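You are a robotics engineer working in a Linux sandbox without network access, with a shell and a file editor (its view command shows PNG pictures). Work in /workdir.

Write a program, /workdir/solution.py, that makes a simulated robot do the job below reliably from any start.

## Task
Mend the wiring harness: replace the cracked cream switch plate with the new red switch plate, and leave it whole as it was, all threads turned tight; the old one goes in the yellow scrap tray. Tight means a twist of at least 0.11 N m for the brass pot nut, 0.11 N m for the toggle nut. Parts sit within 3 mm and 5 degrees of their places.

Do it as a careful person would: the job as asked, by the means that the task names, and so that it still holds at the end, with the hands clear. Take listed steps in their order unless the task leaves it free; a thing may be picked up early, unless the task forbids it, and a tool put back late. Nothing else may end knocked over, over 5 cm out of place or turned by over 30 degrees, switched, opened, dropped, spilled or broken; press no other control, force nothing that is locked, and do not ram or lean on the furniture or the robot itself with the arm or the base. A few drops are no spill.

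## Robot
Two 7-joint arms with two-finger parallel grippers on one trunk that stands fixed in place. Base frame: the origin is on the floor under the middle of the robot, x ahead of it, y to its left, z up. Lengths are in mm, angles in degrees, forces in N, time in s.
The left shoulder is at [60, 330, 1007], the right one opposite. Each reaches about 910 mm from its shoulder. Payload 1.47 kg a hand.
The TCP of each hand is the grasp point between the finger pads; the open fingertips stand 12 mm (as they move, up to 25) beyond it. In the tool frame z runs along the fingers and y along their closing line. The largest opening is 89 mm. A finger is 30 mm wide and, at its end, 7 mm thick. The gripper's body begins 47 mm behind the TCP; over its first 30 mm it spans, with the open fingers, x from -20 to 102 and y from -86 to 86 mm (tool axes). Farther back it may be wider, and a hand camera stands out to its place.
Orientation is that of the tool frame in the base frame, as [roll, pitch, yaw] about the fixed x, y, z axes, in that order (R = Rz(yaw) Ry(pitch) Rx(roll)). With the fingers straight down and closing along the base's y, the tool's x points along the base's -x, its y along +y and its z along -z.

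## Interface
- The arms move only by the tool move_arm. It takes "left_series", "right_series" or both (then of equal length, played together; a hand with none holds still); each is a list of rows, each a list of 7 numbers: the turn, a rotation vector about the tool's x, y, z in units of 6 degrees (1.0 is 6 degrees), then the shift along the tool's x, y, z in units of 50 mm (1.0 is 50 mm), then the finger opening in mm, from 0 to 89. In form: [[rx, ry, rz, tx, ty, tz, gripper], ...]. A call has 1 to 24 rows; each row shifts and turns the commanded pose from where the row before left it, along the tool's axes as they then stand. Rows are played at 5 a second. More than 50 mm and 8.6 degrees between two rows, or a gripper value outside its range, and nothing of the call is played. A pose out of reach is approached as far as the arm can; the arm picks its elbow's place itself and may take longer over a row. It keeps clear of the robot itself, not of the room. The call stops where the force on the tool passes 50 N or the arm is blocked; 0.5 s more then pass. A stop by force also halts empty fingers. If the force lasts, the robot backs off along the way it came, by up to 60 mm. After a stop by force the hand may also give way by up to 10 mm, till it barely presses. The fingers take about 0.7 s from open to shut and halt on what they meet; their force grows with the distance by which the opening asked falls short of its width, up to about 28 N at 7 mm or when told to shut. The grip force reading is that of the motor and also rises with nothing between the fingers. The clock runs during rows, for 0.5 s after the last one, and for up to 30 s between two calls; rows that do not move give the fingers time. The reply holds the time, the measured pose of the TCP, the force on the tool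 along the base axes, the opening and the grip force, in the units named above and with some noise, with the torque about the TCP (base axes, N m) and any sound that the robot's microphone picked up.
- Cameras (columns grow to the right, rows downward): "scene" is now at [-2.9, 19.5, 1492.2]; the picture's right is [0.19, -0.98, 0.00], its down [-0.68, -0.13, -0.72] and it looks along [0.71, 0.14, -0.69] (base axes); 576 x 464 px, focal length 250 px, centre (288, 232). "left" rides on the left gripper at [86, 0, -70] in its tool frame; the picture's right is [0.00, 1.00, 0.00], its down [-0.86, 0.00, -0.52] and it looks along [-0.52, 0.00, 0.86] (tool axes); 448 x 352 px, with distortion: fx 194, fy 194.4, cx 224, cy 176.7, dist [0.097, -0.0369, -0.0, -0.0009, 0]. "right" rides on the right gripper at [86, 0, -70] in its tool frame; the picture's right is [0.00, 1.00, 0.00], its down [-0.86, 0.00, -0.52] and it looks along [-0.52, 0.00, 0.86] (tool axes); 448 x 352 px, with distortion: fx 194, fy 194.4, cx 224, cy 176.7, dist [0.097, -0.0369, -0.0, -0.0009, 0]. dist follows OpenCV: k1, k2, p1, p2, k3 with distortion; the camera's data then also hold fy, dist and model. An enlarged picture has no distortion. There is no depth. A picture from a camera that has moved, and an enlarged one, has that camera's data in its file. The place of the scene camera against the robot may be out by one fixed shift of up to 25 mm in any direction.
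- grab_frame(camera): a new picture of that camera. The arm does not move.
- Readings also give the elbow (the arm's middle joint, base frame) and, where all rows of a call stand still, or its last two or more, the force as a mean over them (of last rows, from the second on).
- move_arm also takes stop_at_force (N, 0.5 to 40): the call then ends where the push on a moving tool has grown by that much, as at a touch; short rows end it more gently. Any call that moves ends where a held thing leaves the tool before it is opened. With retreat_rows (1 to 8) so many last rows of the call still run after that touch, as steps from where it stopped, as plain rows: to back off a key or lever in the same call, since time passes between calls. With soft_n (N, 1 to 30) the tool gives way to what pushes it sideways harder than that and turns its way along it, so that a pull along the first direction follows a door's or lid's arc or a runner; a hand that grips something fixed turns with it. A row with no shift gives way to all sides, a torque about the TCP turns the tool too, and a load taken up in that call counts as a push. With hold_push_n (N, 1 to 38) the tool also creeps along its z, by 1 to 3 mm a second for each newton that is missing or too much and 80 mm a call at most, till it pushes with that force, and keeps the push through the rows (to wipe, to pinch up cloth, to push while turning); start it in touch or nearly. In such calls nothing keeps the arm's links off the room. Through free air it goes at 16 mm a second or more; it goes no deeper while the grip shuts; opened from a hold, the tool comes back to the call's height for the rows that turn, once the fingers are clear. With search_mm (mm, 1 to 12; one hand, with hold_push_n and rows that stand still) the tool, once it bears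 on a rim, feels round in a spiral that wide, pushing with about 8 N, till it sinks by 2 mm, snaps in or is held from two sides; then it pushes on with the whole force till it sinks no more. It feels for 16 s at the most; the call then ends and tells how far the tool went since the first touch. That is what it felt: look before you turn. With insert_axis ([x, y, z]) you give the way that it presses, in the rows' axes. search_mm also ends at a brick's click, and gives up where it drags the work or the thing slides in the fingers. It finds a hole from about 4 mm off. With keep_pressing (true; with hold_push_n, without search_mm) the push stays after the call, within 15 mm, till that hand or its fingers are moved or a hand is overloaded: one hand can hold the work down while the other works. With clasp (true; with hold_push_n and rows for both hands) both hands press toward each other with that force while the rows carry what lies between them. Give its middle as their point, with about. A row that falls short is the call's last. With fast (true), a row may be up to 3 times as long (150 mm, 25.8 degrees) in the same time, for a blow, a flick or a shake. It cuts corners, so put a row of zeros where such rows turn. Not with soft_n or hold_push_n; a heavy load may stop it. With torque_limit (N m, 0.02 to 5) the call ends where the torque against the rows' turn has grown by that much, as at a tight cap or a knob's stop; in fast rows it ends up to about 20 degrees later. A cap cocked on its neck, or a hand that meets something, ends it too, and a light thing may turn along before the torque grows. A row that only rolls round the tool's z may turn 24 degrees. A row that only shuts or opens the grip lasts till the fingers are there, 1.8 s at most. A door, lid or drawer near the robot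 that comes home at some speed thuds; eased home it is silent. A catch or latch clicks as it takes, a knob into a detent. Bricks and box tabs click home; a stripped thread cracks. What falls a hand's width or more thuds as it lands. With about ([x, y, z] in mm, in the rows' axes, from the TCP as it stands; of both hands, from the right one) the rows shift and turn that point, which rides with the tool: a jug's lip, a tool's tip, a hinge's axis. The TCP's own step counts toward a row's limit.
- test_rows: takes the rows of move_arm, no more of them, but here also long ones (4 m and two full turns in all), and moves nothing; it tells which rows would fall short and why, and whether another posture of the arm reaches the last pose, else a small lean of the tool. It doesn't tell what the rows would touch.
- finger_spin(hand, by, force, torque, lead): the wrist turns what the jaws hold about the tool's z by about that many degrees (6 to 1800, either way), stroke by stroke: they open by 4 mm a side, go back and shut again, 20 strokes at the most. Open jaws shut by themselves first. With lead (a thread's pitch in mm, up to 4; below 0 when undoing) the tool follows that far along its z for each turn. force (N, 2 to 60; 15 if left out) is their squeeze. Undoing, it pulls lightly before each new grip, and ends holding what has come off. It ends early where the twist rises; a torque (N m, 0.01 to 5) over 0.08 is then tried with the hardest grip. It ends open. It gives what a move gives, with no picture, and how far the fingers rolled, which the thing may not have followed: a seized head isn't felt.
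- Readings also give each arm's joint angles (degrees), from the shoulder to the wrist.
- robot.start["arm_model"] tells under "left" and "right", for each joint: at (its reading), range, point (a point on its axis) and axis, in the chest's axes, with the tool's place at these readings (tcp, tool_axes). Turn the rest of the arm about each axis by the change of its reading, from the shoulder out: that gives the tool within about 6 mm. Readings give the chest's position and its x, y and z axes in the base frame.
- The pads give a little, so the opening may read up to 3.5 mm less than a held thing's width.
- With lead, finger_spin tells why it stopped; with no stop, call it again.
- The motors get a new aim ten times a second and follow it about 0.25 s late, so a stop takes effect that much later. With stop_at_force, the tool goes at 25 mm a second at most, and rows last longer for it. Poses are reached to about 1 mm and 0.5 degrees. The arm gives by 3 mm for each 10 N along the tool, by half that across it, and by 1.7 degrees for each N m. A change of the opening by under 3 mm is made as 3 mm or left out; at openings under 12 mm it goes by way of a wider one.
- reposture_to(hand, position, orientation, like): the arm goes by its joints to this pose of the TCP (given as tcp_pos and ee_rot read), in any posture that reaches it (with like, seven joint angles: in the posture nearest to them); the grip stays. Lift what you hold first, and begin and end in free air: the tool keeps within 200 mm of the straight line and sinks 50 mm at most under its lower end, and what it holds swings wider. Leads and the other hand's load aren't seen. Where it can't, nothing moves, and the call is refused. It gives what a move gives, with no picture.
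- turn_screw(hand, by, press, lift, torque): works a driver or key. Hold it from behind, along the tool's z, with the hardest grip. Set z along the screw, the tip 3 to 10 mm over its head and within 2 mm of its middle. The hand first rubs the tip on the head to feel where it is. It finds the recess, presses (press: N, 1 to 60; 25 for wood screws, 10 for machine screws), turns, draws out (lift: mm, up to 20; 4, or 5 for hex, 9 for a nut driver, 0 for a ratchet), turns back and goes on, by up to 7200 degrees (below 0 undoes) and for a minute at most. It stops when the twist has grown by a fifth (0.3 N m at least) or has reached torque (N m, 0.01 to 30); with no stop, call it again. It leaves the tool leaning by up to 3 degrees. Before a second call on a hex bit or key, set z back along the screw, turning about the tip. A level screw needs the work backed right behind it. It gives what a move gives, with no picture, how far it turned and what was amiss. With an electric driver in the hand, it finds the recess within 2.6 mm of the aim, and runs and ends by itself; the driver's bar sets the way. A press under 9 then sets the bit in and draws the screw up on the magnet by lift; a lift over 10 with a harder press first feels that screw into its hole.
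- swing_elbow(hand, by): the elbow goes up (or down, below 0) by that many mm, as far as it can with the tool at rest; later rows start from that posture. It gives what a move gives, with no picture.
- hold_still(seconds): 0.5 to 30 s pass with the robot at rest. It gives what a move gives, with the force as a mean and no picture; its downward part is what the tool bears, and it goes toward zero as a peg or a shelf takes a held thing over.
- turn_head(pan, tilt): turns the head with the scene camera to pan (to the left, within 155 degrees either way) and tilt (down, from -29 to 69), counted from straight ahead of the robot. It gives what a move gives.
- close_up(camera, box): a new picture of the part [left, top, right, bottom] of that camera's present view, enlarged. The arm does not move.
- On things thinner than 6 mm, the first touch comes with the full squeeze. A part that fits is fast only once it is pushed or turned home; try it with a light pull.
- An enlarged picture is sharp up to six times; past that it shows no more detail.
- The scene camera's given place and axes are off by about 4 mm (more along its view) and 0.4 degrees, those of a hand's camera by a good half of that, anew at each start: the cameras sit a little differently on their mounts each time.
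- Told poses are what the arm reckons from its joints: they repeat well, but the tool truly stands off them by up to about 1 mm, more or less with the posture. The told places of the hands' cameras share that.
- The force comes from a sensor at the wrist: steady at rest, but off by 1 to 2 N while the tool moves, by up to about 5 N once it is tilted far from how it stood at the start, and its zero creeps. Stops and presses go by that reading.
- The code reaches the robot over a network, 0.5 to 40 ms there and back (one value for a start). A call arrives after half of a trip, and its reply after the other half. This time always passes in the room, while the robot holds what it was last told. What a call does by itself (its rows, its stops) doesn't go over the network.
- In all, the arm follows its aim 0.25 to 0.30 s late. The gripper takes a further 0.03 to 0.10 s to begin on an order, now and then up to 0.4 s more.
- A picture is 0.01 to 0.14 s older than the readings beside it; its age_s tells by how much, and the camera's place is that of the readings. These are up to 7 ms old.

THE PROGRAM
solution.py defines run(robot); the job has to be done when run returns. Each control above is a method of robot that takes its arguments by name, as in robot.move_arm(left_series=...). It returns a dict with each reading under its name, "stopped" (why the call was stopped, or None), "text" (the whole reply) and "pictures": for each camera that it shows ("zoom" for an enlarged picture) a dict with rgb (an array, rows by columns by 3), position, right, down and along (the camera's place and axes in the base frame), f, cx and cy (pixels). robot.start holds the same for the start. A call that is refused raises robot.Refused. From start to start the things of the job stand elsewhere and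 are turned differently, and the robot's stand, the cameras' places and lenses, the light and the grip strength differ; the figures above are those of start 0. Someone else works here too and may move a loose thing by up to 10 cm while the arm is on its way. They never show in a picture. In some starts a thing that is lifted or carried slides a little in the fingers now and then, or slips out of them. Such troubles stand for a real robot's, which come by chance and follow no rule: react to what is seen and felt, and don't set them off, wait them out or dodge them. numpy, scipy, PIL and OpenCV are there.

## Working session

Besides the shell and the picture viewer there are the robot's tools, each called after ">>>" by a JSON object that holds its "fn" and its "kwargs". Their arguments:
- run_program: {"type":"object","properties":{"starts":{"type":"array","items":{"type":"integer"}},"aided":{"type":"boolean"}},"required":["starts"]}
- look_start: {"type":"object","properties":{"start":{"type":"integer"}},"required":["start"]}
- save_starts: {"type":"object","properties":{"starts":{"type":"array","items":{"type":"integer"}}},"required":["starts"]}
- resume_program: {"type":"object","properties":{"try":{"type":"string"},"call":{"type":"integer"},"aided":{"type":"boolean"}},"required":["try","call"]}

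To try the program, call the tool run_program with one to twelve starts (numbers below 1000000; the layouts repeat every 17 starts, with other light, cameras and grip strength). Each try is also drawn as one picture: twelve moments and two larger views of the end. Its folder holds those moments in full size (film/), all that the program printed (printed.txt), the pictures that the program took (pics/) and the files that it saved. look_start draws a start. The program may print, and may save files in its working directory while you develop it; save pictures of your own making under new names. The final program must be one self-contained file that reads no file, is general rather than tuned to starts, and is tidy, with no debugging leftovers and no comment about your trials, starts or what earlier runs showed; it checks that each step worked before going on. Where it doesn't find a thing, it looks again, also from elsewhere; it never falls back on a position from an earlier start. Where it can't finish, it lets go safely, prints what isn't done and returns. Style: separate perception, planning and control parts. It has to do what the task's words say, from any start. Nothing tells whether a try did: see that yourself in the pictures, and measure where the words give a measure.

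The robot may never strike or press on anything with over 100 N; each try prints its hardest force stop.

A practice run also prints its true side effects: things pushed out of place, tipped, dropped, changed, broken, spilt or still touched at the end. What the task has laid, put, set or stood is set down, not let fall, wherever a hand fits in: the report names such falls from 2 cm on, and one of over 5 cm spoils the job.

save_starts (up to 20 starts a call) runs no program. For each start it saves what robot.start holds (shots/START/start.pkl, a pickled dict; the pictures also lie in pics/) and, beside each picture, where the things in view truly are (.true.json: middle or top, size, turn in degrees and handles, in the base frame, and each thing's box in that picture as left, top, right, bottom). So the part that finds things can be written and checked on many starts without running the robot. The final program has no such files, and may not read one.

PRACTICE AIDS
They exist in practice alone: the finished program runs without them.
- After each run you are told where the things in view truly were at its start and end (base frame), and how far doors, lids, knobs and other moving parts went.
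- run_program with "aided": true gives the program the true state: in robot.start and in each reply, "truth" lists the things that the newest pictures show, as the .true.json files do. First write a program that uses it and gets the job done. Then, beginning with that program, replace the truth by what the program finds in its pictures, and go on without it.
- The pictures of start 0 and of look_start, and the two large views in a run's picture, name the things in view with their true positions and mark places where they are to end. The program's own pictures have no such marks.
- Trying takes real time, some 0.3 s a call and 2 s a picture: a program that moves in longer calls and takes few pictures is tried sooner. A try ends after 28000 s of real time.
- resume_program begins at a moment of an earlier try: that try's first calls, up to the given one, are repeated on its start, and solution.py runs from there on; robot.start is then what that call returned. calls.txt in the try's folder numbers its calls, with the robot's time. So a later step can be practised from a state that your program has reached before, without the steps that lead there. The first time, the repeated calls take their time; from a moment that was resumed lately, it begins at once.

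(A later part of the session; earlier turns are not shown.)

```bash
cd /workdir && cat src/22_things.py src/24_cams.py
```

```text
# ======================================================================================================
# Perception: the things of the job
# ======================================================================================================

BENCH_HEIGHT = 900.0        # the first guess; the hands measure it


@dataclass(eq=False)
class Kind:
    """A kind of small round part. Its frame lies in the middle of its underside."""
    name: str
    body: Shape
    face: Shape             # the sharp rims of its top, which show better than its mirroring sides
    width: float
    height: float
    seat: float             # of its underside over the plate
    pitch: float = 0.0      # of its thread

    @property
    def shape(self):
        return self.body + self.face


def ring(name, width, height, radii, sunk, seat, pitch=0.0):
    """A bevelled ring, from the radii of its bore, its top and its side."""
    bore, top, side = radii
    body = lathed((top, 0.0), (side, 0.5), (side, height - 0.5), (top, height))
    return Kind(name, body, rim(circle(top, height)) + rim(circle(bore, height - sunk)), width, height, seat, pitch)


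WASHER = ring("washer", 26.0, 4.0, (5.41, 12.42, 12.9), sunk=0.0, seat=0.0)
POT_NUT = ring("brass pot nut", 17.0, 5.0, (4.64, 8.04, 8.3), sunk=0.5, seat=4.0, pitch=0.8)
TOGGLE_NUT = ring("toggle nut", 20.2, 6.0, (5.89, 9.55, 9.8), sunk=0.5, seat=0.0, pitch=1.0)
KNOB = Kind("knob", lathed((9.3, 0.0), (9.3, 14.6), (8.0, 16.3)), rim(circle(8.0, 16.3)), 19.0, 18.0, seat=11.0)

# The holder's frame lies in the middle of the plate's top, with x toward the toggle switch.
PLATE_LENGTH, PLATE_WIDTH, PLATE_THICKNESS, PLATE_HEIGHT = 170.0, 38.0, 2.0, 44.0
PLATE = slab(PLATE_LENGTH, PLATE_WIDTH, 19.0, -PLATE_THICKNESS, 0.0)
BASE = slab(200.0, 84.0, 5.0, -PLATE_HEIGHT, -36.0)
SHAFT = lathed((3.0, 9.0), (3.0, 20.9)) + lathed((3.0, 20.9), (2.3, 22.0)) + rim(circle(2.3, 22.0))
LEVER = lathed((2.6, 13.5), (4.0, 22.8), (2.5, 26.0))
TRAY_FLOOR, REST_HEIGHT = 4.0, 17.0
TRAY = slab(208.0, 84.0, 8.0, 0.0, 24.0) + rim(rounded_rectangle(202.0, 78.0, 6.0, 24.0))


@dataclass(eq=False)
class Post:
    """A threaded bushing on the holder, with the shaft or lever that stands out of it."""
    x: float
    radius: float
    thread_top: float
    stem: Shape
    top: float

    @property
    def frame(self):
        return Pose(np.array([self.x, 0.0, 0.0]))

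    def shape(self, kinds):
        """How the post looks with these kinds of parts on it, in the holder's frame."""
        shape, covered = Shape(), 0.0
        for kind in sorted(kinds, key=lambda kind: kind.seat):
            shape += kind.shape.placed(Pose(kind.seat * UP))
            covered = kind.seat + kind.height
        if covered < self.thread_top:
            shape += lathed((self.radius, covered), (self.radius, self.thread_top - 0.2))
        return (shape + self.stem if covered < self.top else shape).placed(self.frame)


END_POT, MIDDLE_POT = Post(-54.0, 4.75, 9.0, SHAFT, 22.0), Post(0.0, 4.75, 9.0, SHAFT, 22.0)
TOGGLE = Post(56.0, 5.85, 6.0, LEVER, 26.0)
POSTS = (END_POT, MIDDLE_POT, TOGGLE)
HOLES = sum((rim(circle(post.radius + 0.5, 0.0, post.x)) for post in POSTS), Shape())
TRAY_RIM = spaced(rounded_rectangle(205.0, 81.0, 7.0, 24.0), 4.0)[0]
HOLDER_OUTLINES = [spaced(rounded_rectangle(*size), 4.0)[0] for size in (
    (200.0, 84.0, 5.0, -36.0), (150.0, 30.0, 1.0, -30.0), (PLATE_LENGTH, PLATE_WIDTH, 19.0, 0.0))]


def box(xs, ys, zs):
    return np.array(list(itertools.product(xs, ys, zs)), float)


def gripper_shape(opening):
    """The fingers with their links and the near face of the gripper's body, in the tool frame."""
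    tip, inner = tip_length(opening), opening / 2
    layers = [(box((-20, 50), (-86, 86), (-47, -48)), True)]
    for side in (np.array([1, 1, 1]), np.array([1, -1, 1])):
        end = box((-15.5, 15.5), (inner - 0.6, inner + 8), (tip + 0.5, tip - 25))
        link = np.vstack([box((-15.5, 15.5), (inner, inner + 22), (tip - 20,)), box((-20, 20), (inner, 70), (-47,))])
        layers += [(end * side, True), (link * side, True)]
    return Shape(layers)


CAMERA_HOUSING = Shape([(box((0, 102), (-35, 35), (-47, -77)), True)])


# ======================================================================================================
# Perception: the cameras
# ======================================================================================================

class BenchMap:
    """A picture of the head's camera laid out on the bench, with its colours counted from the bench's grey."""

    CELL = 3.0

    def __init__(self, view):
        self.view = view
        xs, ys = np.arange(280.0, 960.0, self.CELL), np.arange(-600.0, 600.0, self.CELL)
        self.points = np.dstack([*np.meshgrid(xs, ys, indexing="ij"), np.full((len(xs), len(ys)), BENCH_HEIGHT + 5)])
        pixels = view.project(self.points)
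        self.seen = view.shows(pixels)
        red, green, blue = np.moveaxis(np.log(view.sample(cv2.GaussianBlur(view.rgb, None, 0.7), pixels) + 4), 2, 0)
        colours = np.dstack([red - green, blue - green, green])
        dark = colours[self.seen & (green <= np.median(green[self.seen]))]
        grey = np.median(dark, axis=0)
        for _ in range(8):
            grey = np.average(dark, axis=0, weights=np.exp(-(((dark - grey) / [0.1, 0.1, 0.3]) ** 2).sum(axis=1)))
        self.red, self.blue, self.light = np.moveaxis(colours - grey, 2, 0)

    def patches(self, mask, length, width, height):
        """The best few poses of oblongs of this size in a mask, at a height over the bench."""
        ticks = self.CELL * np.arange(-45, 46)
        cells = np.dstack([*np.meshgrid(ticks, ticks, indexing="ij"), np.zeros((91, 91))])
        yaws, scores = np.arange(0.0, 180.0, 6.0), []
        for yaw in yaws:
            outside = (np.abs(cells @ yawed(yaw))[..., :2] - [length / 2, width / 2]).max(axis=2)
            inside, band = outside < 0, (outside > 5) & (outside < 20)
            kernel = inside / inside.sum() - band / band.sum()
            scores.append(cv2.filter2D((mask & self.seen).astype(np.float32), -1, kernel, borderType=cv2.BORDER_CONSTANT))
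        score, yaw = np.max(scores, axis=0), yaws[np.argmax(scores, axis=0)]
        poses = []
        while len(poses) < 4 and score.max() > 0.12:
            cell = np.unravel_index(score.argmax(), score.shape)
            poses.append(Pose(self.view.at_height(self.points[cell], BENCH_HEIGHT + height), yawed(yaw[cell])))
            score[np.linalg.norm(self.points - self.points[cell], axis=2) < length / 2] = 0.0
        return poses

    def find(self, shape, poses):
        turned = [pose.turned(yaw) for pose in poses for yaw in (-3, 3)]
        match = turned and search(self.view, shape, turned, 18.0, 2.0, [4, 4, 8, 0, 0, 3])
        return match.pose if match and match.quality > 0.5 else None

    def holder(self, shape):
        blue = (self.red < -0.11) & (self.blue > 0.03) & (self.light > 0.1)
        return self.find(shape, [pose.raised(36.0) for pose in self.patches(blue, 200.0, 84.0, 8.0)])

    def new_plate(self):
        red = (self.red > 0.55) & (self.blue > -0.35)
        return self.find(PLATE, self.patches(red, PLATE_LENGTH - 6, PLATE_WIDTH - 4, REST_HEIGHT)[:1])

    def tray(self):
        yellow = (self.blue < -0.6) & (np.abs(self.red) < 0.45) & (self.light > 0.6)
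        return self.find(TRAY, [pose.raised(-12.0) for pose in self.patches(yellow, 208.0, 84.0, 12.0)[:1]])

    def floor_plan(self, holder):
        """For each point: how far the bare bench round the holder reaches from it, and whether a thing covers it."""
        plain = self.seen & (np.hypot(self.red, self.blue) < 0.15) & (np.abs(self.light) < 0.45)
        areas, _ = ndimage.label(ndimage.binary_opening(plain))
        near = np.abs(holder.local(self.points)[..., :2] / [115.0, 57.0]).max(axis=2) < 1
        bare = np.isin(areas, areas[near & (areas > 0)])
        room = self.CELL * ndimage.distance_transform_edt(np.pad(bare, 1))[1:-1, 1:-1]
        behind_front_edge = np.maximum.accumulate(bare, axis=0)
        return room.ravel(), (behind_front_edge & ~bare).ravel()


class HandCamera:
    """Takes enlarged pictures with a hand's camera, and corrects them for how it sits on its mount."""

    def __init__(self, robot, side, tool):
        self.robot, self.side = robot, side
        self.frame = View(robot.grab_frame(camera=side)["pictures"][side])
        self.told_mount = self.mount = self.frame.eye.seen_from(tool)
        self.calibrated = False

    def look(self, tool, opening, points):
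        """A picture that just holds the points, with the gripper left out."""
        self.frame.eye = tool.carrying(self.mount)
        size, pixels = self.frame.size, self.frame.project(points)
        low, high = np.clip(pixels.min(axis=0) - 4, 0, size), np.clip(pixels.max(axis=0) + 4, 0, size)
        half = size / 2 * np.clip(((high - low) / size).max(), 1 / 6, 1.0)
        middle = np.clip((low + high) / 2, half, size - half)
        box = [float(v) for v in np.clip(np.concatenate([middle - half, middle + half]), 0, np.tile(size, 2))]
        view = View(self.robot.close_up(camera=self.side, box=box)["pictures"]["zoom"])
        view.tool = view.eye.carrying(self.told_mount.inverse())
        view.eye = view.tool.carrying(self.mount)
        view.hide(gripper_shape(opening).placed(view.tool))
        return view

    def calibrate(self, sightings, shape):
        """From pictures of a level thing taken half a turn apart: corrects the mount and gives the thing's pose."""
        views = [view for view, _ in sightings]
        level = Pose(np.mean([pose.pos for _, pose in sightings], axis=0), yawed(sightings[0][1].yaw))
        shift = Pose(np.mean([(pose.pos - level.pos) @ view.tool.axes for view, pose in sightings], axis=0) * [1, 1, 0])

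        def unknowns(change):
            return level.nudged([*change[:3], 0, 0, change[3]]), shift.nudged([*change[4:6], 0, *change[6:], 0])

        def poses(change):
            thing, error = unknowns(change)
            return [view.tool.carrying(error).carrying(thing.seen_from(view.tool)) for view in views]

        thing, error = unknowns(align(views, shape, poses, [3, 3, 3, 1, 3, 3, 0.2, 0.2], 4.0))
        self.mount, self.calibrated = self.mount.seen_from(error), True
        return thing

    def correct_height(self, seen, felt):
        self.mount = Pose(self.mount.pos + (seen - felt) * UP, self.mount.axes)


def surroundings(shape, pose, margin):
    """Points round a thing, for a picture with a margin."""
    corners = pose.place(shape.corners[::4])
    return np.vstack([corners + [x, y, 0.0] for x in (-margin, margin) for y in (-margin, margin)])


def find_oblong(view, outline, details, poses, reach, leeway):
    """Finds a thing by its outline, and tells by its details which way round it lies."""
    match = search(view, outline, poses, reach, 1.0 if reach < 15 else 2.0, leeway)
    end = max((0, 180), key=lambda end: fit(view, details, match.pose.turned(end), [0.3, 0.3, 0.3, 0, 0, 0.1]).quality)
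    pose = fit(view, outline + details, match.pose.turned(end), leeway, 3.0).pose
    return rate(view, outline, pose)


def steadied(view, shape, match, expected, is_round):
    """A picture tells depth and tilt poorly: where a match is close to the expected ones, these are taken instead."""
    rise, position = (match.pose.pos - expected.pos)[2], view.at_height(match.pose.pos, expected.pos[2])
    if is_round and abs(rise) < 1.5:
        return fit(view, shape, Pose(position, match.pose.axes), [1, 1, 0.1, 1, 1, 0])
    if not is_round and abs(rise) < 3.5 and match.pose.seen_from(expected).tilt < 4.0:
        axes = yawed(match.pose.yaw - expected.yaw) @ expected.axes
        return fit(view, shape, Pose(position, axes), [1, 1, 0, 0, 0, 0.5])
    return match


def held_pose(view, shape, taken, is_round):
    """Where a thing lies in the fingers, in the tool frame. Since it was taken it can have slid and turned."""
    start, spin = view.tool.carrying(taken), 0.0 if is_round else 0.7
    starts = [start.nudged([0, 0, z, 0, tilt, 0]) for z in (3, 0, -3, -7) for tilt in (0, -12, 12, -24, 24)]
    unmoved = search(view, shape, [start], 4.0, 0.5, [1, 0.7, 0, 2, 0, spin]).pose
    leeway = [2, 0.7, 2, 2, 6, spin]
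    match = ranked([search(view, shape, starts, 8.0, 0.7, leeway), fit(view, shape, unmoved, leeway, 3.0)])[0]
    match = steadied(view, shape, match, start, is_round)
    return Match(match.pose.seen_from(view.tool), match.quality)
```

```bash
cd /workdir && cat src/30_ctrl.py src/40_plan.py
```

```text
# ======================================================================================================
# Control
# ======================================================================================================

class Hand:
    """One arm with its gripper and camera. It keeps track of the commanded pose and checks each move."""

    ROW_SHIFT, ROW_TURN, ROW_ROLL, MAX_ROWS = 40.0, 8.0, 23.0, 24

    def __init__(self, robot, side):
        self.robot, self.side, self.sounds = robot, side, ""
        self.read(robot.start)
        self.adopt_pose()
        self.camera = HandCamera(robot, side, self.pose)
        self.aim_opening = min(self.opening, WIDE_OPEN)

    def read(self, reply):
        value = lambda name: reply[f"{self.side}_{name}"]
        self.pos = np.array(value("tcp_pos"), float)
        self.axes = Rotation.from_euler("xyz", value("ee_rot"), degrees=True).as_matrix()
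        self.force = np.array(reply.get(f"{self.side}_mean force", value("force")), float)
        self.twist = -float(np.dot(value("wrist_torque"), self.axes[:, 2]))
        self.opening, self.joints = value("opening"), list(value("joint angles"))
        self.stopped = reply["stopped"]
        self.sounds += "".join(line for line in reply["text"].splitlines() if line.startswith("heard"))

    def call(self, control, **arguments):
        try:
            self.read(getattr(self.robot, control)(**arguments))
        except self.robot.Refused as refusal:
            raise Fault(f"{control} was refused for the {self.side} arm: {refusal}")
        if self.stopped and "left the tool" in self.stopped:
            self.adopt_pose()
            raise Slipped("it slipped out of the fingers")

    def adopt_pose(self):
        self.aim, self.aim_axes = self.pos.copy(), self.axes.copy()

    @property
    def pose(self):
        return Pose(self.pos, self.axes)

    @property
    def tip(self):
        """The point between the fingertips."""
        return self.pos + self.axes[:, 2] * tip_length(self.opening)

    @property
    def wrist(self):
        """How far the wrist is rolled clockwise from the middle of its range."""
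        return self.joints[6] * (1 if self.side == "right" else -1)

    def misses(self, pos, axes, shift, angle):
        return np.linalg.norm(self.pos - pos) > shift or np.linalg.norm(turn_vector(axes.T @ self.axes)) > angle

    def still_rows(self, count):
        return [[0.0] * 6 + [self.aim_opening]] * count

    def rows_to(self, pos, axes, step, roll, roll_step):
        """Rows along a straight line. With no roll given, the tool rolls the way round that the wrist allows."""
        z0, z1 = self.aim_axes[:, 2], axes[:, 2]
        normal = np.cross(z0, z1)
        swung = math.degrees(math.atan2(np.linalg.norm(normal), z0 @ z1))
        swing = normal / max(np.linalg.norm(normal), 1e-9) * swung
        if roll is None:
            shoulder = SHOULDERS[self.side]
            roll = -self.wrist - wrap(bearing(pos - shoulder) - bearing(self.aim - shoulder))
        roll += wrap(turn_vector((turn(swing) @ self.aim_axes).T @ axes)[2] - roll)
        turning = abs(roll) / roll_step if swung < 1e-6 else (abs(roll) + swung) / self.ROW_TURN
        count = max(1, math.ceil(np.linalg.norm(pos - self.aim) / step), math.ceil(turning))
        rows, before = [], self.aim_axes
        for k in range(1, count + 1):
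            after = turn(swing * k / count) @ self.aim_axes @ yawed(roll * k / count)
            shift = before.T @ (pos - self.aim) / count
            rows.append([*turn_vector(before.T @ after).round(7) / 6, *shift / 50, self.aim_opening])
            before = after
        return rows

    def play(self, rows, **options):
        rows = [[float(v) for v in row] for row in rows]
        for first in range(0, len(rows), self.MAX_ROWS):
            self.call("move_arm", **{f"{self.side}_series": rows[first:first + self.MAX_ROWS]}, **options)
            if self.stopped:
                break

    def move(self, pos=None, axes=None, step=ROW_SHIFT, roll=None, roll_step=ROW_TURN, rest=0, **stops):
        """Goes toward a pose. Tells whether a stop that was asked for came, and fails on any other."""
        pos = self.aim if pos is None else np.array(pos, float)
        axes = self.aim_axes if axes is None else axes
        self.play(self.rows_to(pos, axes, step, roll, roll_step) + self.still_rows(rest), **stops)
        way = pos - self.aim
        if not self.stopped:
            self.aim, self.aim_axes = pos.copy(), axes.copy()
        elif "row's line" in self.stopped and np.linalg.norm(way) > 0.1:
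            self.aim = self.aim + unit(way) * ((self.pos - self.aim) @ unit(way))
        else:
            self.adopt_pose()
        if self.stopped and not stops:
            raise Fault(f"the {self.side} arm was stopped: {self.stopped}")
        return bool(self.stopped)

    def set_pose(self, pos, axes):
        """Commands a pose that the tool is already close to, which clears what the rows' sum has drifted."""
        self.call("reposture_to", hand=self.side, position=[float(v) for v in pos], like=self.joints,
                  orientation=[float(v) for v in Rotation.from_matrix(axes).as_euler("xyz", degrees=True)])
        self.aim, self.aim_axes = pos.copy(), axes.copy()

    def travel(self, pos=None, axes=None, opening=None, step=ROW_SHIFT, exact=False):
        """Goes to a pose in free air and makes sure that it has arrived."""
        pos = self.aim if pos is None else np.array(pos, float)
        axes = self.aim_axes if axes is None else axes
        if opening is not None:
            self.aim_opening = float(np.clip(opening, 0.0, WIDE_OPEN))
        for _ in range(3):
            self.move(pos, axes, step, rest=1)
            if not self.misses(pos, axes, 5.0, 3.0):
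                break
            self.adopt_pose()
        else:
            raise Fault(f"the {self.side} arm does not reach {pos.round()}")
        if exact or self.misses(pos, axes, 1.5, 0.7):
            self.set_pose(pos, axes)

    def home_in(self, pos, axes):
        """Takes the last tenths of a millimetre off the way to a pose, by aiming past it."""
        for _ in range(3):
            if self.misses(pos, axes, 0.25, 0.2):
                self.move(self.aim + pos - self.pos, axes @ self.axes.T @ self.aim_axes, rest=1)

    def rise(self, height, step=ROW_SHIFT, **stops):
        return self.move(at(self.aim, height), step=step, **stops)

    def descend(self, lowest, slow=7.0, force=2.0):
        """Goes straight down, the last stretch slowly, and tells whether it came to bear on something."""
        if self.aim[2] > lowest + slow + 2 and self.rise(lowest + slow, step=3.0, stop_at_force=force + 1):
            return True
        return self.aim[2] > lowest + 0.1 and self.rise(lowest, step=1.0, stop_at_force=force)

    def lift(self, height, force):
        """Goes straight up, slowly at first, and fails if something holds it back."""
        for z, step in ((min(self.aim[2] + 12, height), 2.0), (height, 5.0)):
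            if self.rise(z, step, stop_at_force=force):
                raise Fault("it is caught")

    def resists_pull(self):
        """Tries with a light pull whether the held thing is fast."""
        height = self.aim[2]
        fast = self.rise(height + 3.0, step=0.75, stop_at_force=3.0)
        self.rise(height)
        return fast

    def feel_into_place(self, width, push=4.0):
        """Feels round in a spiral till the held part sinks, then takes the push off it."""
        down = [float(v) for v in self.aim_axes.T @ -UP]
        self.play(self.still_rows(3), hold_push_n=push, search_mm=width, insert_axis=down)
        self.set_pose(self.pos + 0.5 * UP, self.aim_axes)

    def set_fingers(self, opening):
        """Opens or shuts the fingers. The arm yields upward where they bear on something, so the aim follows."""
        self.aim_opening = float(np.clip(opening, 0.0, WIDE_OPEN))
        self.play(self.still_rows(1))
        if self.stopped:
            self.adopt_pose()
        elif self.pos[2] - self.aim[2] > 0.9:
            self.aim[2] = self.pos[2]
        return self.opening

    def grip(self, width):
        """Shuts the fingers and makes sure that they hold something of this width."""
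        if not width - 3.5 < self.set_fingers(0.0) < width + 1.5:
            raise Fault(f"the fingers closed to {self.opening:.1f} mm where {width:.0f} mm were expected")

    def roll_by(self, degrees, pos=None, roll_step=ROW_ROLL, **stops):
        """Rolls the tool clockwise about its axis. Returns how far it got."""
        before = self.aim_axes
        stopped = self.move(pos, before @ yawed(degrees), roll=degrees, roll_step=roll_step, **stops)
        if not stopped:
            return degrees
        middle = degrees / 2
        return middle + wrap(turn_vector(before.T @ self.axes)[2] - middle)

    def mean_twist(self, readings=4):
        """The twist with which the held thing resists a clockwise roll."""
        twists = [self.twist]
        for _ in range(readings - 1):
            self.play(self.still_rows(1))
            twists.append(self.twist)
        return float(np.mean(twists))


class NutDriver:
    """Turns a nut with the fingertips, stroke by stroke. Way 1 is clockwise, way -1 undoes."""

    STROKE = 225.0              # whole flats of the nut, so that each new grip lies on flats again
    THREAD = 6.05 * 360.0       # from loose to tight
    SEATED_TWIST, ENOUGH_TWIST, AIM_TWIST = 0.15, 0.15, 0.19

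    def __init__(self, hand, kind, seat, way):
        """Brings the fingertips down round the nut till they touch its seat."""
        self.hand, self.kind, self.way = hand, kind, way
        self.axes = downward(bearing(seat - SHOULDERS[hand.side]) - 180.0 + way * self.STROKE / 2)
        hand.travel(at(seat, hand.aim[2]), self.axes, opening=kind.width + 8)
        hand.travel(opening=kind.width + 4.5, exact=True)
        level = seat[2] + tip_length(hand.opening)
        if not hand.descend(level - 2.5) or hand.pos[2] > level + 2.0:
            raise Fault(f"the fingers do not get down round the {kind.name}")
        self.middle = at(seat, hand.pos[2] + 1.15)
        hand.move(self.middle + 0.25 * way * UP, rest=1)

    def stroke(self, **stops):
        self.hand.grip(self.kind.width)
        return self.hand.roll_by(self.way * self.STROKE, self.middle - 0.25 * self.way * UP, **stops)

    def wind_back(self):
        """Lets go and rolls back by whole flats."""
        hand, start = self.hand, self.middle + 0.25 * self.way * UP
        axes = self.axes @ yawed(wrap(turn_vector(self.axes.T @ hand.aim_axes)[2], 45.0))
        hand.set_fingers(self.kind.width + 8)
        hand.move(start, axes, roll_step=hand.ROW_ROLL)
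        if hand.misses(start, axes, 1.0, 0.7):
            hand.travel(exact=True)

    def undo(self):
        """Ends with the loose nut in the fingers."""
        for count in range(1, 22):
            self.stroke()
            if count * self.STROKE > self.THREAD and not self.hand.resists_pull():
                return
            self.wind_back()
        raise Fault(f"the {self.kind.name} does not come off")

    def start(self):
        for _ in range(3):
            self.stroke()
            started = self.hand.resists_pull()
            self.wind_back()
            if started:
                return
        raise Fault(f"the {self.kind.name} does not take the thread")

    def run_down(self):
        """Turns a started nut till it is tight, and returns the twist that it took."""
        turned = self.STROKE
        for _ in range(14):
            rolled = self.stroke(torque_limit=self.SEATED_TWIST)
            turned += rolled
            self.wind_back()
            if rolled < self.STROKE or turned > self.THREAD:
                twist = self.tighten()
                if twist >= self.ENOUGH_TWIST:
                    return twist
        raise Fault(f"the {self.kind.name} does not get tight")

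    def tighten(self):
        """Rolls on through a flat in small steps. Returns the greatest twist that two steps in a row averaged."""
        hand, twists, greatest = self.hand, [0.0], 0.0
        zero = hand.mean_twist()
        hand.grip(self.kind.width)
        while len(twists) <= 16 and greatest < self.AIM_TWIST:
            hand.roll_by(4.0, self.middle)
            twists.append(hand.twist - zero)
            greatest = max(greatest, float(np.mean(twists[-2:])))
        self.wind_back()
        return greatest


# ======================================================================================================
# Planning: where things are, and which arm takes them how
# ======================================================================================================

HOVER = 63.0        # of the TCP over the fitted plate: the fingertips then pass over the knobs
HEADING = {"right": -90.0, "left": 90.0}


@dataclass(eq=False)
class Part:
    """A small part of the harness."""
    kind: Kind
    post: Post
    fitted: bool = True
    pose: Pose = None       # where it was last seen while it is off its post
    blocked: list = field(default_factory=list)     # fingertip poses in which the hand met something there

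    @property
    def name(self):
        return self.kind.name

    @property
    def shape(self):
        return self.kind.shape

    @property
    def width(self):
        return self.kind.width


@dataclass(eq=False)
class Plate:
    name: str
    fitted: bool
    pose: Pose = None
    blocked: list = field(default_factory=list)
    shape = PLATE + HOLES
    width = PLATE_WIDTH


class Layout:
    """What is known of the things on the bench."""

    def __init__(self):
        pots = (END_POT, MIDDLE_POT)
        self.knobs = [Part(KNOB, post) for post in pots]
        self.nuts = [Part(POT_NUT, post) for post in pots] + [Part(TOGGLE_NUT, TOGGLE)]
        self.washers = [Part(WASHER, post) for post in pots]
        self.parts = self.knobs + self.nuts + self.washers
        self.old_plate, self.new_plate = Plate("old plate", True), Plate("new plate", False)
        self.holder = self.tray = None
        self.spots = self.room = None       # points of the bench, and how far it is bare round each
        self.covered = None                 # which of them lie under a thing

    @property
    def bench(self):
        return self.holder.pos[2] - PLATE_HEIGHT

    @property
    def hover(self):
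        return self.holder.pos[2] + HOVER

    @property
    def holder_outline(self):
        return BASE + PLATE if self.old_plate.fitted or self.new_plate.fitted else BASE

    def kinds_on(self, post):
        return [part.kind for part in self.parts if part.post is post and part.fitted]

    def posts_shape(self):
        return sum((post.shape(self.kinds_on(post)) for post in POSTS), Shape())

    def mark_of(self, post):
        """What shows where a post's axis is, however far its nut is turned down."""
        kinds = self.kinds_on(post)
        if KNOB not in kinds and any(kind.pitch for kind in kinds):
            return ((WASHER.body if WASHER in kinds else Shape()) + post.stem).placed(post.frame)
        return post.shape(kinds)

    def seat(self, part):
        return self.holder.place([part.post.x, 0.0, part.kind.seat])

    def thread_start(self, nut):
        return self.holder.place([nut.post.x, 0.0, nut.post.thread_top])

    def lying_level(self, plate_pose):
        """A plate's pose if it lies flat on whatever is at about its height."""
        tops = self.bench + np.array([PLATE_THICKNESS, TRAY_FLOOR + PLATE_THICKNESS, REST_HEIGHT, PLATE_HEIGHT])
        return Pose(at(plate_pose.pos, tops[np.abs(tops - plate_pose.pos[2]).argmin()]), yawed(plate_pose.yaw))

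    def along_holder(self, side):
        """The tool's axes for work on the holder: the camera looks along it, toward the arm's own side."""
        return downward(HEADING[side] + wrap(self.holder.yaw - HEADING[side], 180.0))

    def margin(self, side, position):
        return reach_margin(side, at(position, self.hover), downward(0.0))

    def side_for(self, *positions):
        """The arm that reaches the first position and, if it can be, the next; the right one by choice."""
        return max(("right", "left"), key=lambda side: [min(self.margin(side, p), 5.0) for p in positions])

    def distances(self, position):
        return np.linalg.norm((self.spots - position)[:, :2], axis=1)

    def rule_out(self, position, radius):
        self.room = np.minimum(self.room, np.maximum(self.distances(position) - radius, 0.0))

    def loose_parts(self, but):
        return [part for part in self.parts if part is not but and not part.fitted]

    def may_lie_at(self, part, position):
        """Tells whether what looks like a part at a position is neither inside the bench nor another part."""
        for other in self.parts:
            place = self.seat(other) if other.fitted else other.pose.pos
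            apart = np.linalg.norm((position - place)[:2])
            if other is not part and apart < 11.0 and position[2] < place[2] + other.kind.height - 2.0:
                return False
        return position[2] > self.bench - 6.0

    def free_spot(self, side, thing):
        """A roomy spot of bare bench within reach, near the holder and clear of the loose parts."""
        merit = 20 * np.minimum(self.room, 35) + 4 * np.minimum(self.room, 80)
        merit -= self.distances(self.holder.pos) + 0.3 * self.distances(SHOULDERS[side])
        later_side = self.side_for(self.seat(thing)) if thing in self.parts else side
        radius = np.linalg.norm(thing.shape.corners[:, :2], axis=1).max()
        usable = (self.room > radius + 2.0) & ((self.spots - self.tray.pos) @ (self.tray.pos - self.holder.pos) < 0)
        for other in self.loose_parts(but=thing):
            usable &= self.distances(other.pose.pos) > radius + 40.0
        spots = (at(spot, self.bench) for spot in self.spots[usable][np.argsort(-merit[usable])]
                 if min(self.margin(side, spot), self.margin(later_side, spot)) > 15.0)
        spots = list(itertools.islice(spots, 200))
        if not spots:
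            raise Fault(f"there is no room for the {thing.name}")
        return next((spot for spot in spots if self.ways_round(side, thing, spot, [0.0])[1].max() > 2.0), spots[0])

    def obstacles(self, part, position):
        """Points on what stands round a position and rises above it."""
        rims = [self.holder.place(outline) for outline in HOLDER_OUTLINES] + [self.tray.place(TRAY_RIM)]
        rims += [self.holder.place(self.posts_shape().corners[::8])]
        rims += [other.pose.place(other.shape.corners[::4]) for other in self.loose_parts(but=part)]
        covered = self.spots[self.covered & (self.distances(position) < 45.0)]
        covered = covered[np.linalg.norm((covered - position)[:, :2], axis=1) > part.width / 2]
        points = np.vstack(rims + [covered * [1, 1, 0] + (self.bench + 5.0) * UP])
        away = np.linalg.norm((points - position)[:, :2], axis=1)
        return points[(points[:, 2] > position[2] + 2.0) & (away < 110.0)]

    def ways_round(self, side, part, position, offsets):
        """Poses of the fingertips round a part at a position, and the room that each leaves them."""
        opening, points = part.width + 10.0, self.obstacles(part, position)
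        headings = HEADING[side] + wrap(self.holder.yaw - HEADING[side], 30.0) + np.arange(-180.0, 180.0, 30.0)
        ways = [Pose(position, downward(heading)).nudged([offset, 0, 0, 0, 0, 0])
                for heading in headings for offset in offsets
                if abs(wrist_roll(side, position, heading)) < 150.0]
        local = np.array([way.local(points) for way in ways]) + tip_length(opening) * UP
        return ways, (gripper_shape(opening) + CAMERA_HOUSING).gaps(local).min(axis=1, initial=6.0)

    def way_round(self, side, part, position, offsets=(0.0, -8.0, 8.0)):
        """The best of these poses: roomy, plain, and unlike any in which the hand met something."""
        ways, merits = self.ways_round(side, part, position, offsets)
        for k, way in enumerate(ways):
            merits[k] -= abs(wrap(heading_of(way.axes) - HEADING[side])) / 90 + np.linalg.norm(way.pos - position) / 4
            merits[k] -= 4 * sum(likeness(way, other) for other in part.blocked)
        return ways[merits.argmax()]


def likeness(way, other):
    """How much two poses of the fingertips cover the same ground, from zero to one."""
    turned = wrap(heading_of(way.axes) - heading_of(other.axes), 180.0)
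    return math.exp(-(turned / 45.0) ** 2 - (np.linalg.norm((way.pos - other.pos)[:2]) / 14.0) ** 2)


def plate_grip(end, lean, depth=6.0):
    """A plate's pose in the tool frame when the pads take the middles of its long edges."""
    axes, tip = downward(end, lean), -(depth + PLATE_THICKNESS / 2) * UP
    if lean:
        slope = math.tan(math.radians(lean))
        ahead = (min(depth / slope, 30.0 * math.cos(math.radians(lean))) - depth * slope) / 2
        tip = tip + ahead * yawed(end)[:, 0] + 15.0 * axes[:, 0]
    return Pose(tip - tip_length(PLATE_WIDTH) * axes[:, 2], axes).inverse()


def ease_of(side, tool, hover):
    """How easily an arm takes a tool pose and the one above it: below zero it cannot."""
    margin = min(reach_margin(side, at(tool.pos, z), tool.axes) for z in (tool.pos[2], hover + 12.0))
    return min(margin - 6.0, 150.0 - abs(wrist_roll(side, tool.pos, heading_of(tool.axes))))


def choose_plate_grip(source, targets, hover, side_in_use):
    """The arm and the grip that reach a plate and one of its targets, with as little lean as will do."""
    options = []
    for side, end, lean in itertools.product(SHOULDERS, (0.0, 180.0), (0.0, 15.0, 30.0, 45.0)):
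        grip = plate_grip(end, lean)
        ease = lambda pose: ease_of(side, pose.carrying(grip.inverse()), hover)
        worst = min(ease(source), max(map(ease, targets)))
        options.append((10 * min(worst, 8.0) - lean + 20.0 * (side == side_in_use), side, grip))
    return max(options, key=lambda option: option[0])[1:]
```

```bash
cd /workdir && sed -n 1,290p src/42_job.py
```

```text
# ======================================================================================================
# Planning: the steps of the job
# ======================================================================================================

class Worker:
    """Moves the hand in use about the bench, looks at things with it, and keeps the layout up to date."""

    def __init__(self, robot):
        self.robot, self.layout = robot, Layout()
        self.hands = {side: Hand(robot, side) for side in SHOULDERS}
        self.hand = None
        self.load = None                    # the thing in the fingers
        self.grip = self.first_grip = None  # its pose in the tool frame: as last seen, and as it was taken
        self.felt_height = None             # of the fitted plate
        self.scene_error = np.zeros(3)

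    # --- moving ---

    def stand_by(self, hand):
        """Takes a hand out of the other's way and out of the head's view."""
        if hand.aim[2] < 1090.0:
            self.clear_height(hand)
            hand.travel(within_reach(hand.side, at(hand.aim, 1100.0), hand.aim_axes))
        hand.travel([280.0, SHOULDERS[hand.side][1] * 1.03, 1200.0], downward(HEADING[hand.side]))

    def use(self, side):
        if self.hand is not self.hands[side]:
            if self.hand:
                self.stand_by(self.hand)
            self.hand = self.hands[side]
        if not self.hand.camera.calibrated:
            self.calibrate()

    def clear_height(self, hand):
        if hand.aim[2] < self.layout.hover - 1.0:
            hand.rise(min(hand.aim[2] + 30.0, self.layout.hover), step=10.0)
            hand.travel(within_reach(hand.side, at(hand.aim, self.layout.hover), hand.aim_axes, 3.0))

    def go(self, position, axes, opening=None, exact=False):
        """Goes up to a safe height, across, and carefully down to a pose."""
        hand = self.hand
        if np.linalg.norm((position - hand.aim)[:2]) > 25.0 or np.linalg.norm(turn_vector(axes.T @ hand.aim_axes)) > 15:
            self.clear_height(hand)
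            above = at(position, max(position[2], self.layout.hover))
            hand.travel(within_reach(hand.side, above, axes, 3.0), axes, opening)
        if position[2] < min(hand.aim[2], self.layout.hover) - 3.0:
            if opening is not None and abs(opening - hand.aim_opening) > 1.0:
                hand.set_fingers(opening)
            if hand.move(position, axes, step=5.0, stop_at_force=5.0):
                raise Fault("something is in the way")
        if exact or opening is not None and abs(opening - hand.aim_opening) > 1.0 or hand.misses(position, axes, 1.5, 1):
            hand.travel(position, axes, opening, exact=exact)

    def go_near(self, position, axes, opening=None):
        self.go(within_reach(self.hand.side, position, axes, 5.0), axes, opening)

    def tool_for(self, pose):
        """The tool's pose that brings the load to a pose."""
        return pose.carrying(self.grip.inverse())

    def let_go(self, extra=9.0):
        """Opens the fingers where the load is."""
        load, self.load = self.load, None
        load.pose = self.hand.pose.carrying(self.grip)
        self.hand.set_fingers(load.width + extra)

    # --- looking ---

    def look(self, points, at_load=False):
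        """A picture from the hand in use. On request it also measures how the load lies in the fingers."""
        hand, load = self.hand, self.load
        if at_load:
            points = np.vstack([points, surroundings(load.shape, hand.pose.carrying(self.grip), 6.0)])
        view = hand.camera.look(hand.pose, hand.opening, points)
        if at_load:
            match = held_pose(view, load.shape, self.first_grip, isinstance(load, Part))
            if match.quality < 0.5:
                raise Fault(f"the {load.name} is not seen in the fingers")
            self.grip = match.pose
        if load:
            view.hide(load.shape.placed(view.tool.carrying(self.grip)))
        return view

    def survey(self):
        """Maps the bench with the head's camera, from other angles too if a thing is not found."""
        layout = self.layout
        for hand in self.hands.values():
            self.stand_by(hand)
        for pan, tilt, box in ((0, 45, [144, 90, 504, 380]), (8, 40, [130, 100, 530, 422]), (-8, 50, [40, 20, 540, 423])):
            self.robot.turn_head(pan=pan, tilt=tilt)
            bench = BenchMap(View(self.robot.close_up(camera="scene", box=box)["pictures"]["zoom"]))
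            found = {"holder": bench.holder(layout.holder_outline), "tray": bench.tray(), "new plate": bench.new_plate()}
            if all(found.values()):
                break
        return bench, {name: Pose(pose.pos - self.scene_error, pose.axes) for name, pose in found.items() if pose}

    def find_again(self, name, height):
        """Where the head's camera sees a thing that is no longer where it was."""
        found = self.survey()[1]
        if name not in found:
            raise Fault(f"the {name} is not to be seen")
        return Pose(at(found[name].pos, self.layout.bench + height), found[name].axes)

    def get_bearings(self):
        """Finds everything roughly with the head, then the holder exactly with a hand."""
        layout = self.layout
        bench, found = self.survey()
        if len(found) < 3:
            raise Fault("the holder, the tray and the new plate are not all to be seen")
        layout.holder = found["holder"]
        self.use(layout.side_for(layout.holder.pos))
        self.scene_error = found["holder"].pos - layout.holder.pos
        layout.tray = Pose(at(found["tray"].pos - self.scene_error, layout.bench), found["tray"].axes)
        layout.new_plate.pose = Pose(at(found["new plate"].pos - self.scene_error, layout.bench + REST_HEIGHT),
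                                     found["new plate"].axes)
        seen_height = layout.bench + self.scene_error[2]
        layout.spots = bench.view.at_height(bench.points.reshape(-1, 3), seen_height) - self.scene_error
        layout.room, layout.covered = bench.floor_plan(found["holder"])

    def view_holder(self, axes, reach):
        layout = self.layout
        self.go_near(layout.holder.pos + 86.0 * UP, axes, None if self.load else WIDE_OPEN)
        view = self.look(surroundings(BASE + PLATE, layout.holder, reach))
        poses = [layout.holder.turned(yaw) for yaw in ((0,) if reach < 15 else (0, -4, 4))]
        leeway = [3, 3, 0 if self.hand.camera.calibrated else 6, 0, 0, 2]
        return view, find_oblong(view, layout.holder_outline, layout.posts_shape(), poses, reach, leeway)

    def find_holder(self):
        layout = self.layout
        for reach, afresh in ((12.0, False), (48.0, False), (48.0, True)):
            if afresh:
                layout.holder = self.find_again("holder", PLATE_HEIGHT)
            view, match = self.view_holder(layout.along_holder(self.hand.side), reach)
            if match.quality > 0.7:
                layout.holder = match.pose
                return view
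        raise Fault("the holder is not to be seen")

    def calibrate(self):
        """Measures how the camera sits on the hand: sideways by a half turn over the holder, in height by a touch."""
        layout, hand = self.layout, self.hand
        self.find_holder()
        sightings = [self.view_holder(layout.along_holder(hand.side) @ yawed(roll), 14.0) for roll in (180.0, 0.0)]
        if min(match.quality for _, match in sightings) < 0.7:
            raise Fault("the holder is not seen well")
        layout.holder = hand.camera.calibrate([(view, match.pose) for view, match in sightings],
                                              layout.holder_outline + layout.posts_shape())
        if self.felt_height is None:
            top = layout.seat(layout.knobs[1]) + KNOB.height * UP
            self.go(top + (tip_length(0.0) + 14.0) * UP, hand.aim_axes, 0.0)
            if not hand.descend(hand.aim[2] - 26.0, slow=26.0):
                raise Fault("the knob is not where it was seen")
            self.felt_height = hand.tip[2] - KNOB.seat - KNOB.height
            hand.rise(hand.aim[2] + 9.0)
        hand.camera.correct_height(layout.holder.pos[2], self.felt_height)
        layout.holder = Pose(at(layout.holder.pos, self.felt_height), layout.holder.axes)

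    def sight_post(self, post, opening=None):
        """Looks at a post from close by, with the load if there is one, and corrects the holder's place."""
        layout = self.layout
        for again in (False, True):
            if again:
                self.find_holder()
            axes, mark = layout.along_holder(self.hand.side), layout.mark_of(post)
            self.go_near(at(layout.holder.place(post.frame.pos) - 10.0 * axes[:, 0], layout.hover), axes, opening)
            view = self.look(surroundings(mark, layout.holder, 9.0), at_load=bool(self.load))
            match = search(view, mark, [layout.holder], 4.0, 0.6, [1, 1, 0, 0, 0, 0])
            if match.quality > 0.55:
                layout.holder = match.pose
                return
        raise Fault("the post is not to be seen")

    def sight_holder_past_plate(self):
        """Corrects the holder's place from beside it, keeping the plate in the fingers level."""
        layout, shape = self.layout, BASE + self.layout.posts_shape()
        for reach, height, afresh in ((5.0, 10.0, False), (48.0, 50.0, False), (48.0, 50.0, True)):
            if afresh:
                layout.holder = self.find_again("holder", PLATE_HEIGHT)
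            tool, across = self.tool_for(layout.holder), layout.holder.axes[:, 1]
            aside = across * np.sign(across @ (SHOULDERS[self.hand.side] - tool.pos))
            self.go_near(at(tool.pos + 42.0 * aside - 55.0 * tool.axes[:, 2], layout.hover + height), tool.axes)
            view = self.look(surroundings(BASE + PLATE, layout.holder, reach), at_load=True)
            poses = [layout.holder.turned(yaw) for yaw in ((0,) if reach < 15 else (0, -4, 4))]
            match = search(view, shape, poses, reach, 1.0 if reach < 15 else 2.0, [1, 1, 0, 0, 0, 0.5])
            if match.quality > 0.5:
                layout.holder = match.pose
                return
        raise Fault("the holder is not seen beside the new plate")

    def sight_stems(self):
        """Corrects the holder's place by the two nearest stems, which stand through the plate in the fingers."""
        layout, hand = self.layout, self.hand
        eye = layout.holder.local(hand.pose.place(hand.camera.mount.pos))
        stems = sum((post.stem.placed(post.frame) for post in POSTS if post.x * eye[0] >= 0), Shape())
        view = hand.camera.look(hand.pose, hand.opening, surroundings(stems, layout.holder, 8.0))
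        match = search(view, stems, [layout.holder], 2.0, 0.4, [0.7, 0.7, 0, 0, 0, 0.3])
        if match.quality > 0.45:
            layout.holder = match.pose

    def sight_part(self, part):
        """Looks from close above whether a loose part lies where it is thought to, and corrects its place."""
        layout, position = self.layout, part.pose.pos
        self.use(layout.side_for(position, layout.seat(part)))
        near_holder = np.all(np.abs(layout.holder.local(position)[:2]) < [135.0, 90.0])
        axes = layout.way_round(self.hand.side, part, position).axes
        self.go_near(at(position, layout.hover if near_holder else position[2] + 60.0), axes, part.width + 10.0)
        view = self.look(surroundings(part.shape, part.pose, 14.0))
        match = search(view, part.kind.face, [Pose(position)], 12.0, 1.0, [2, 2, 2, 0, 0, 0])
        seen = match.quality > 0.68 and layout.may_lie_at(part, match.pose.pos)
        if seen:
            part.pose = match.pose
        return seen

    def find_part(self, part):
        """Finds a loose part: where it was last seen, or else in wider and wider rings round there."""
        layout = self.layout
        if self.sight_part(part):
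            return
        last = part.pose.pos
        tiles = sorted(itertools.product((0, -150, 150), (0, -130, 130, -260, 260)), key=np.linalg.norm)
        for tile, turned in [(tiles[0], turned) for turned in (0, 90, -90)] + [(tile, 0) for tile in tiles[1:]]:
            middle = at(last[:2] + tile, layout.bench + 4.0)
            self.use(layout.side_for(middle))
            axes = downward(HEADING[self.hand.side] + turned)
            self.go_near(at(middle - 55.0 * axes[:, 0], layout.hover + 25.0), axes, WIDE_OPEN)
            view = self.look(surroundings(part.shape, Pose(middle), 85.0))
            levels = [Pose(middle + z * UP) for z in (0, 14, 44)]
            matches = candidates(view, part.kind.face, levels, 90.0, 1.5, [2, 2, 5, 0, 0, 0], most=24)
            for match in [match for match in matches if layout.may_lie_at(part, match.pose.pos)][:2]:
                part.pose = match.pose
                if match.quality > 0.6 and self.sight_part(part):
                    return
        part.pose = Pose(last)
        raise Fault(f"the {part.name} is not to be found")

    def find_plate(self, plate):
        """Finds a loose plate where it was last seen, or round there, or else with the head."""
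        layout = self.layout
        for reach, spread, afresh in ((14.0, 4, False), (110.0, 40, False), (30.0, 8, True)):
            if afresh and plate is layout.new_plate:
                plate.pose = self.find_again("new plate", REST_HEIGHT)
            side = self.hand.side
            axes = downward(HEADING[side] + wrap(plate.pose.yaw - HEADING[side], 180.0))
            self.go_near(at(plate.pose.pos, layout.hover + (10.0 if reach < 50 else 60.0)), axes, WIDE_OPEN)
            view = self.look(surroundings(PLATE, plate.pose, reach))
            level = Pose(plate.pose.pos, yawed(plate.pose.yaw))
            poses = [level.turned(yaw) for yaw in range(-spread, spread + 1, 4)]
            match = find_oblong(view, PLATE, HOLES, poses, reach, [3, 3, 5, 0.5, 1, 2])
            if match.quality > 0.65:
                plate.pose = match.pose
                return
        raise Fault(f"the {plate.name} is not to be found")

    def find_tray(self, axes):
        layout = self.layout
        for reach, afresh in ((20.0, False), (20.0, True)):
            if afresh:
                layout.tray = self.find_again("tray", 0.0)
            self.go_near(at(layout.tray.pos, layout.hover + 15.0), axes)
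            view = self.look(surroundings(TRAY, layout.tray, reach), at_load=bool(self.load))
            match = search(view, TRAY, [layout.tray.turned(yaw) for yaw in (0, -3, 3)], reach, 2.0, [3, 3, 0, 0, 0, 2])
            if match.quality > 0.55:
                layout.tray = match.pose
                return view
        raise Fault("the tray is not to be seen")


class Job(Worker):
    """The steps of the job. Each can be begun again from wherever a fault has left things."""

    TRIES = 7

    def __init__(self, robot):
        super().__init__(robot)
        self.faults = 0     # in the step at hand

    def steps(self):
        layout = self.layout
        steps = [("find the things", self.get_bearings, ())]
        steps += [(f"take off a {part.name}", self.take_off, (part,)) for part in layout.parts]
        steps += [("lay the old plate in the tray", self.scrap_old_plate, ())]
        steps += [("fit the new plate", self.fit_new_plate, ())]
        steps += [(f"put back a {part.name}", self.put_back, (part,))
                  for part in layout.washers + layout.nuts + layout.knobs]
        return steps

    def run(self):
        steps = self.steps()
```

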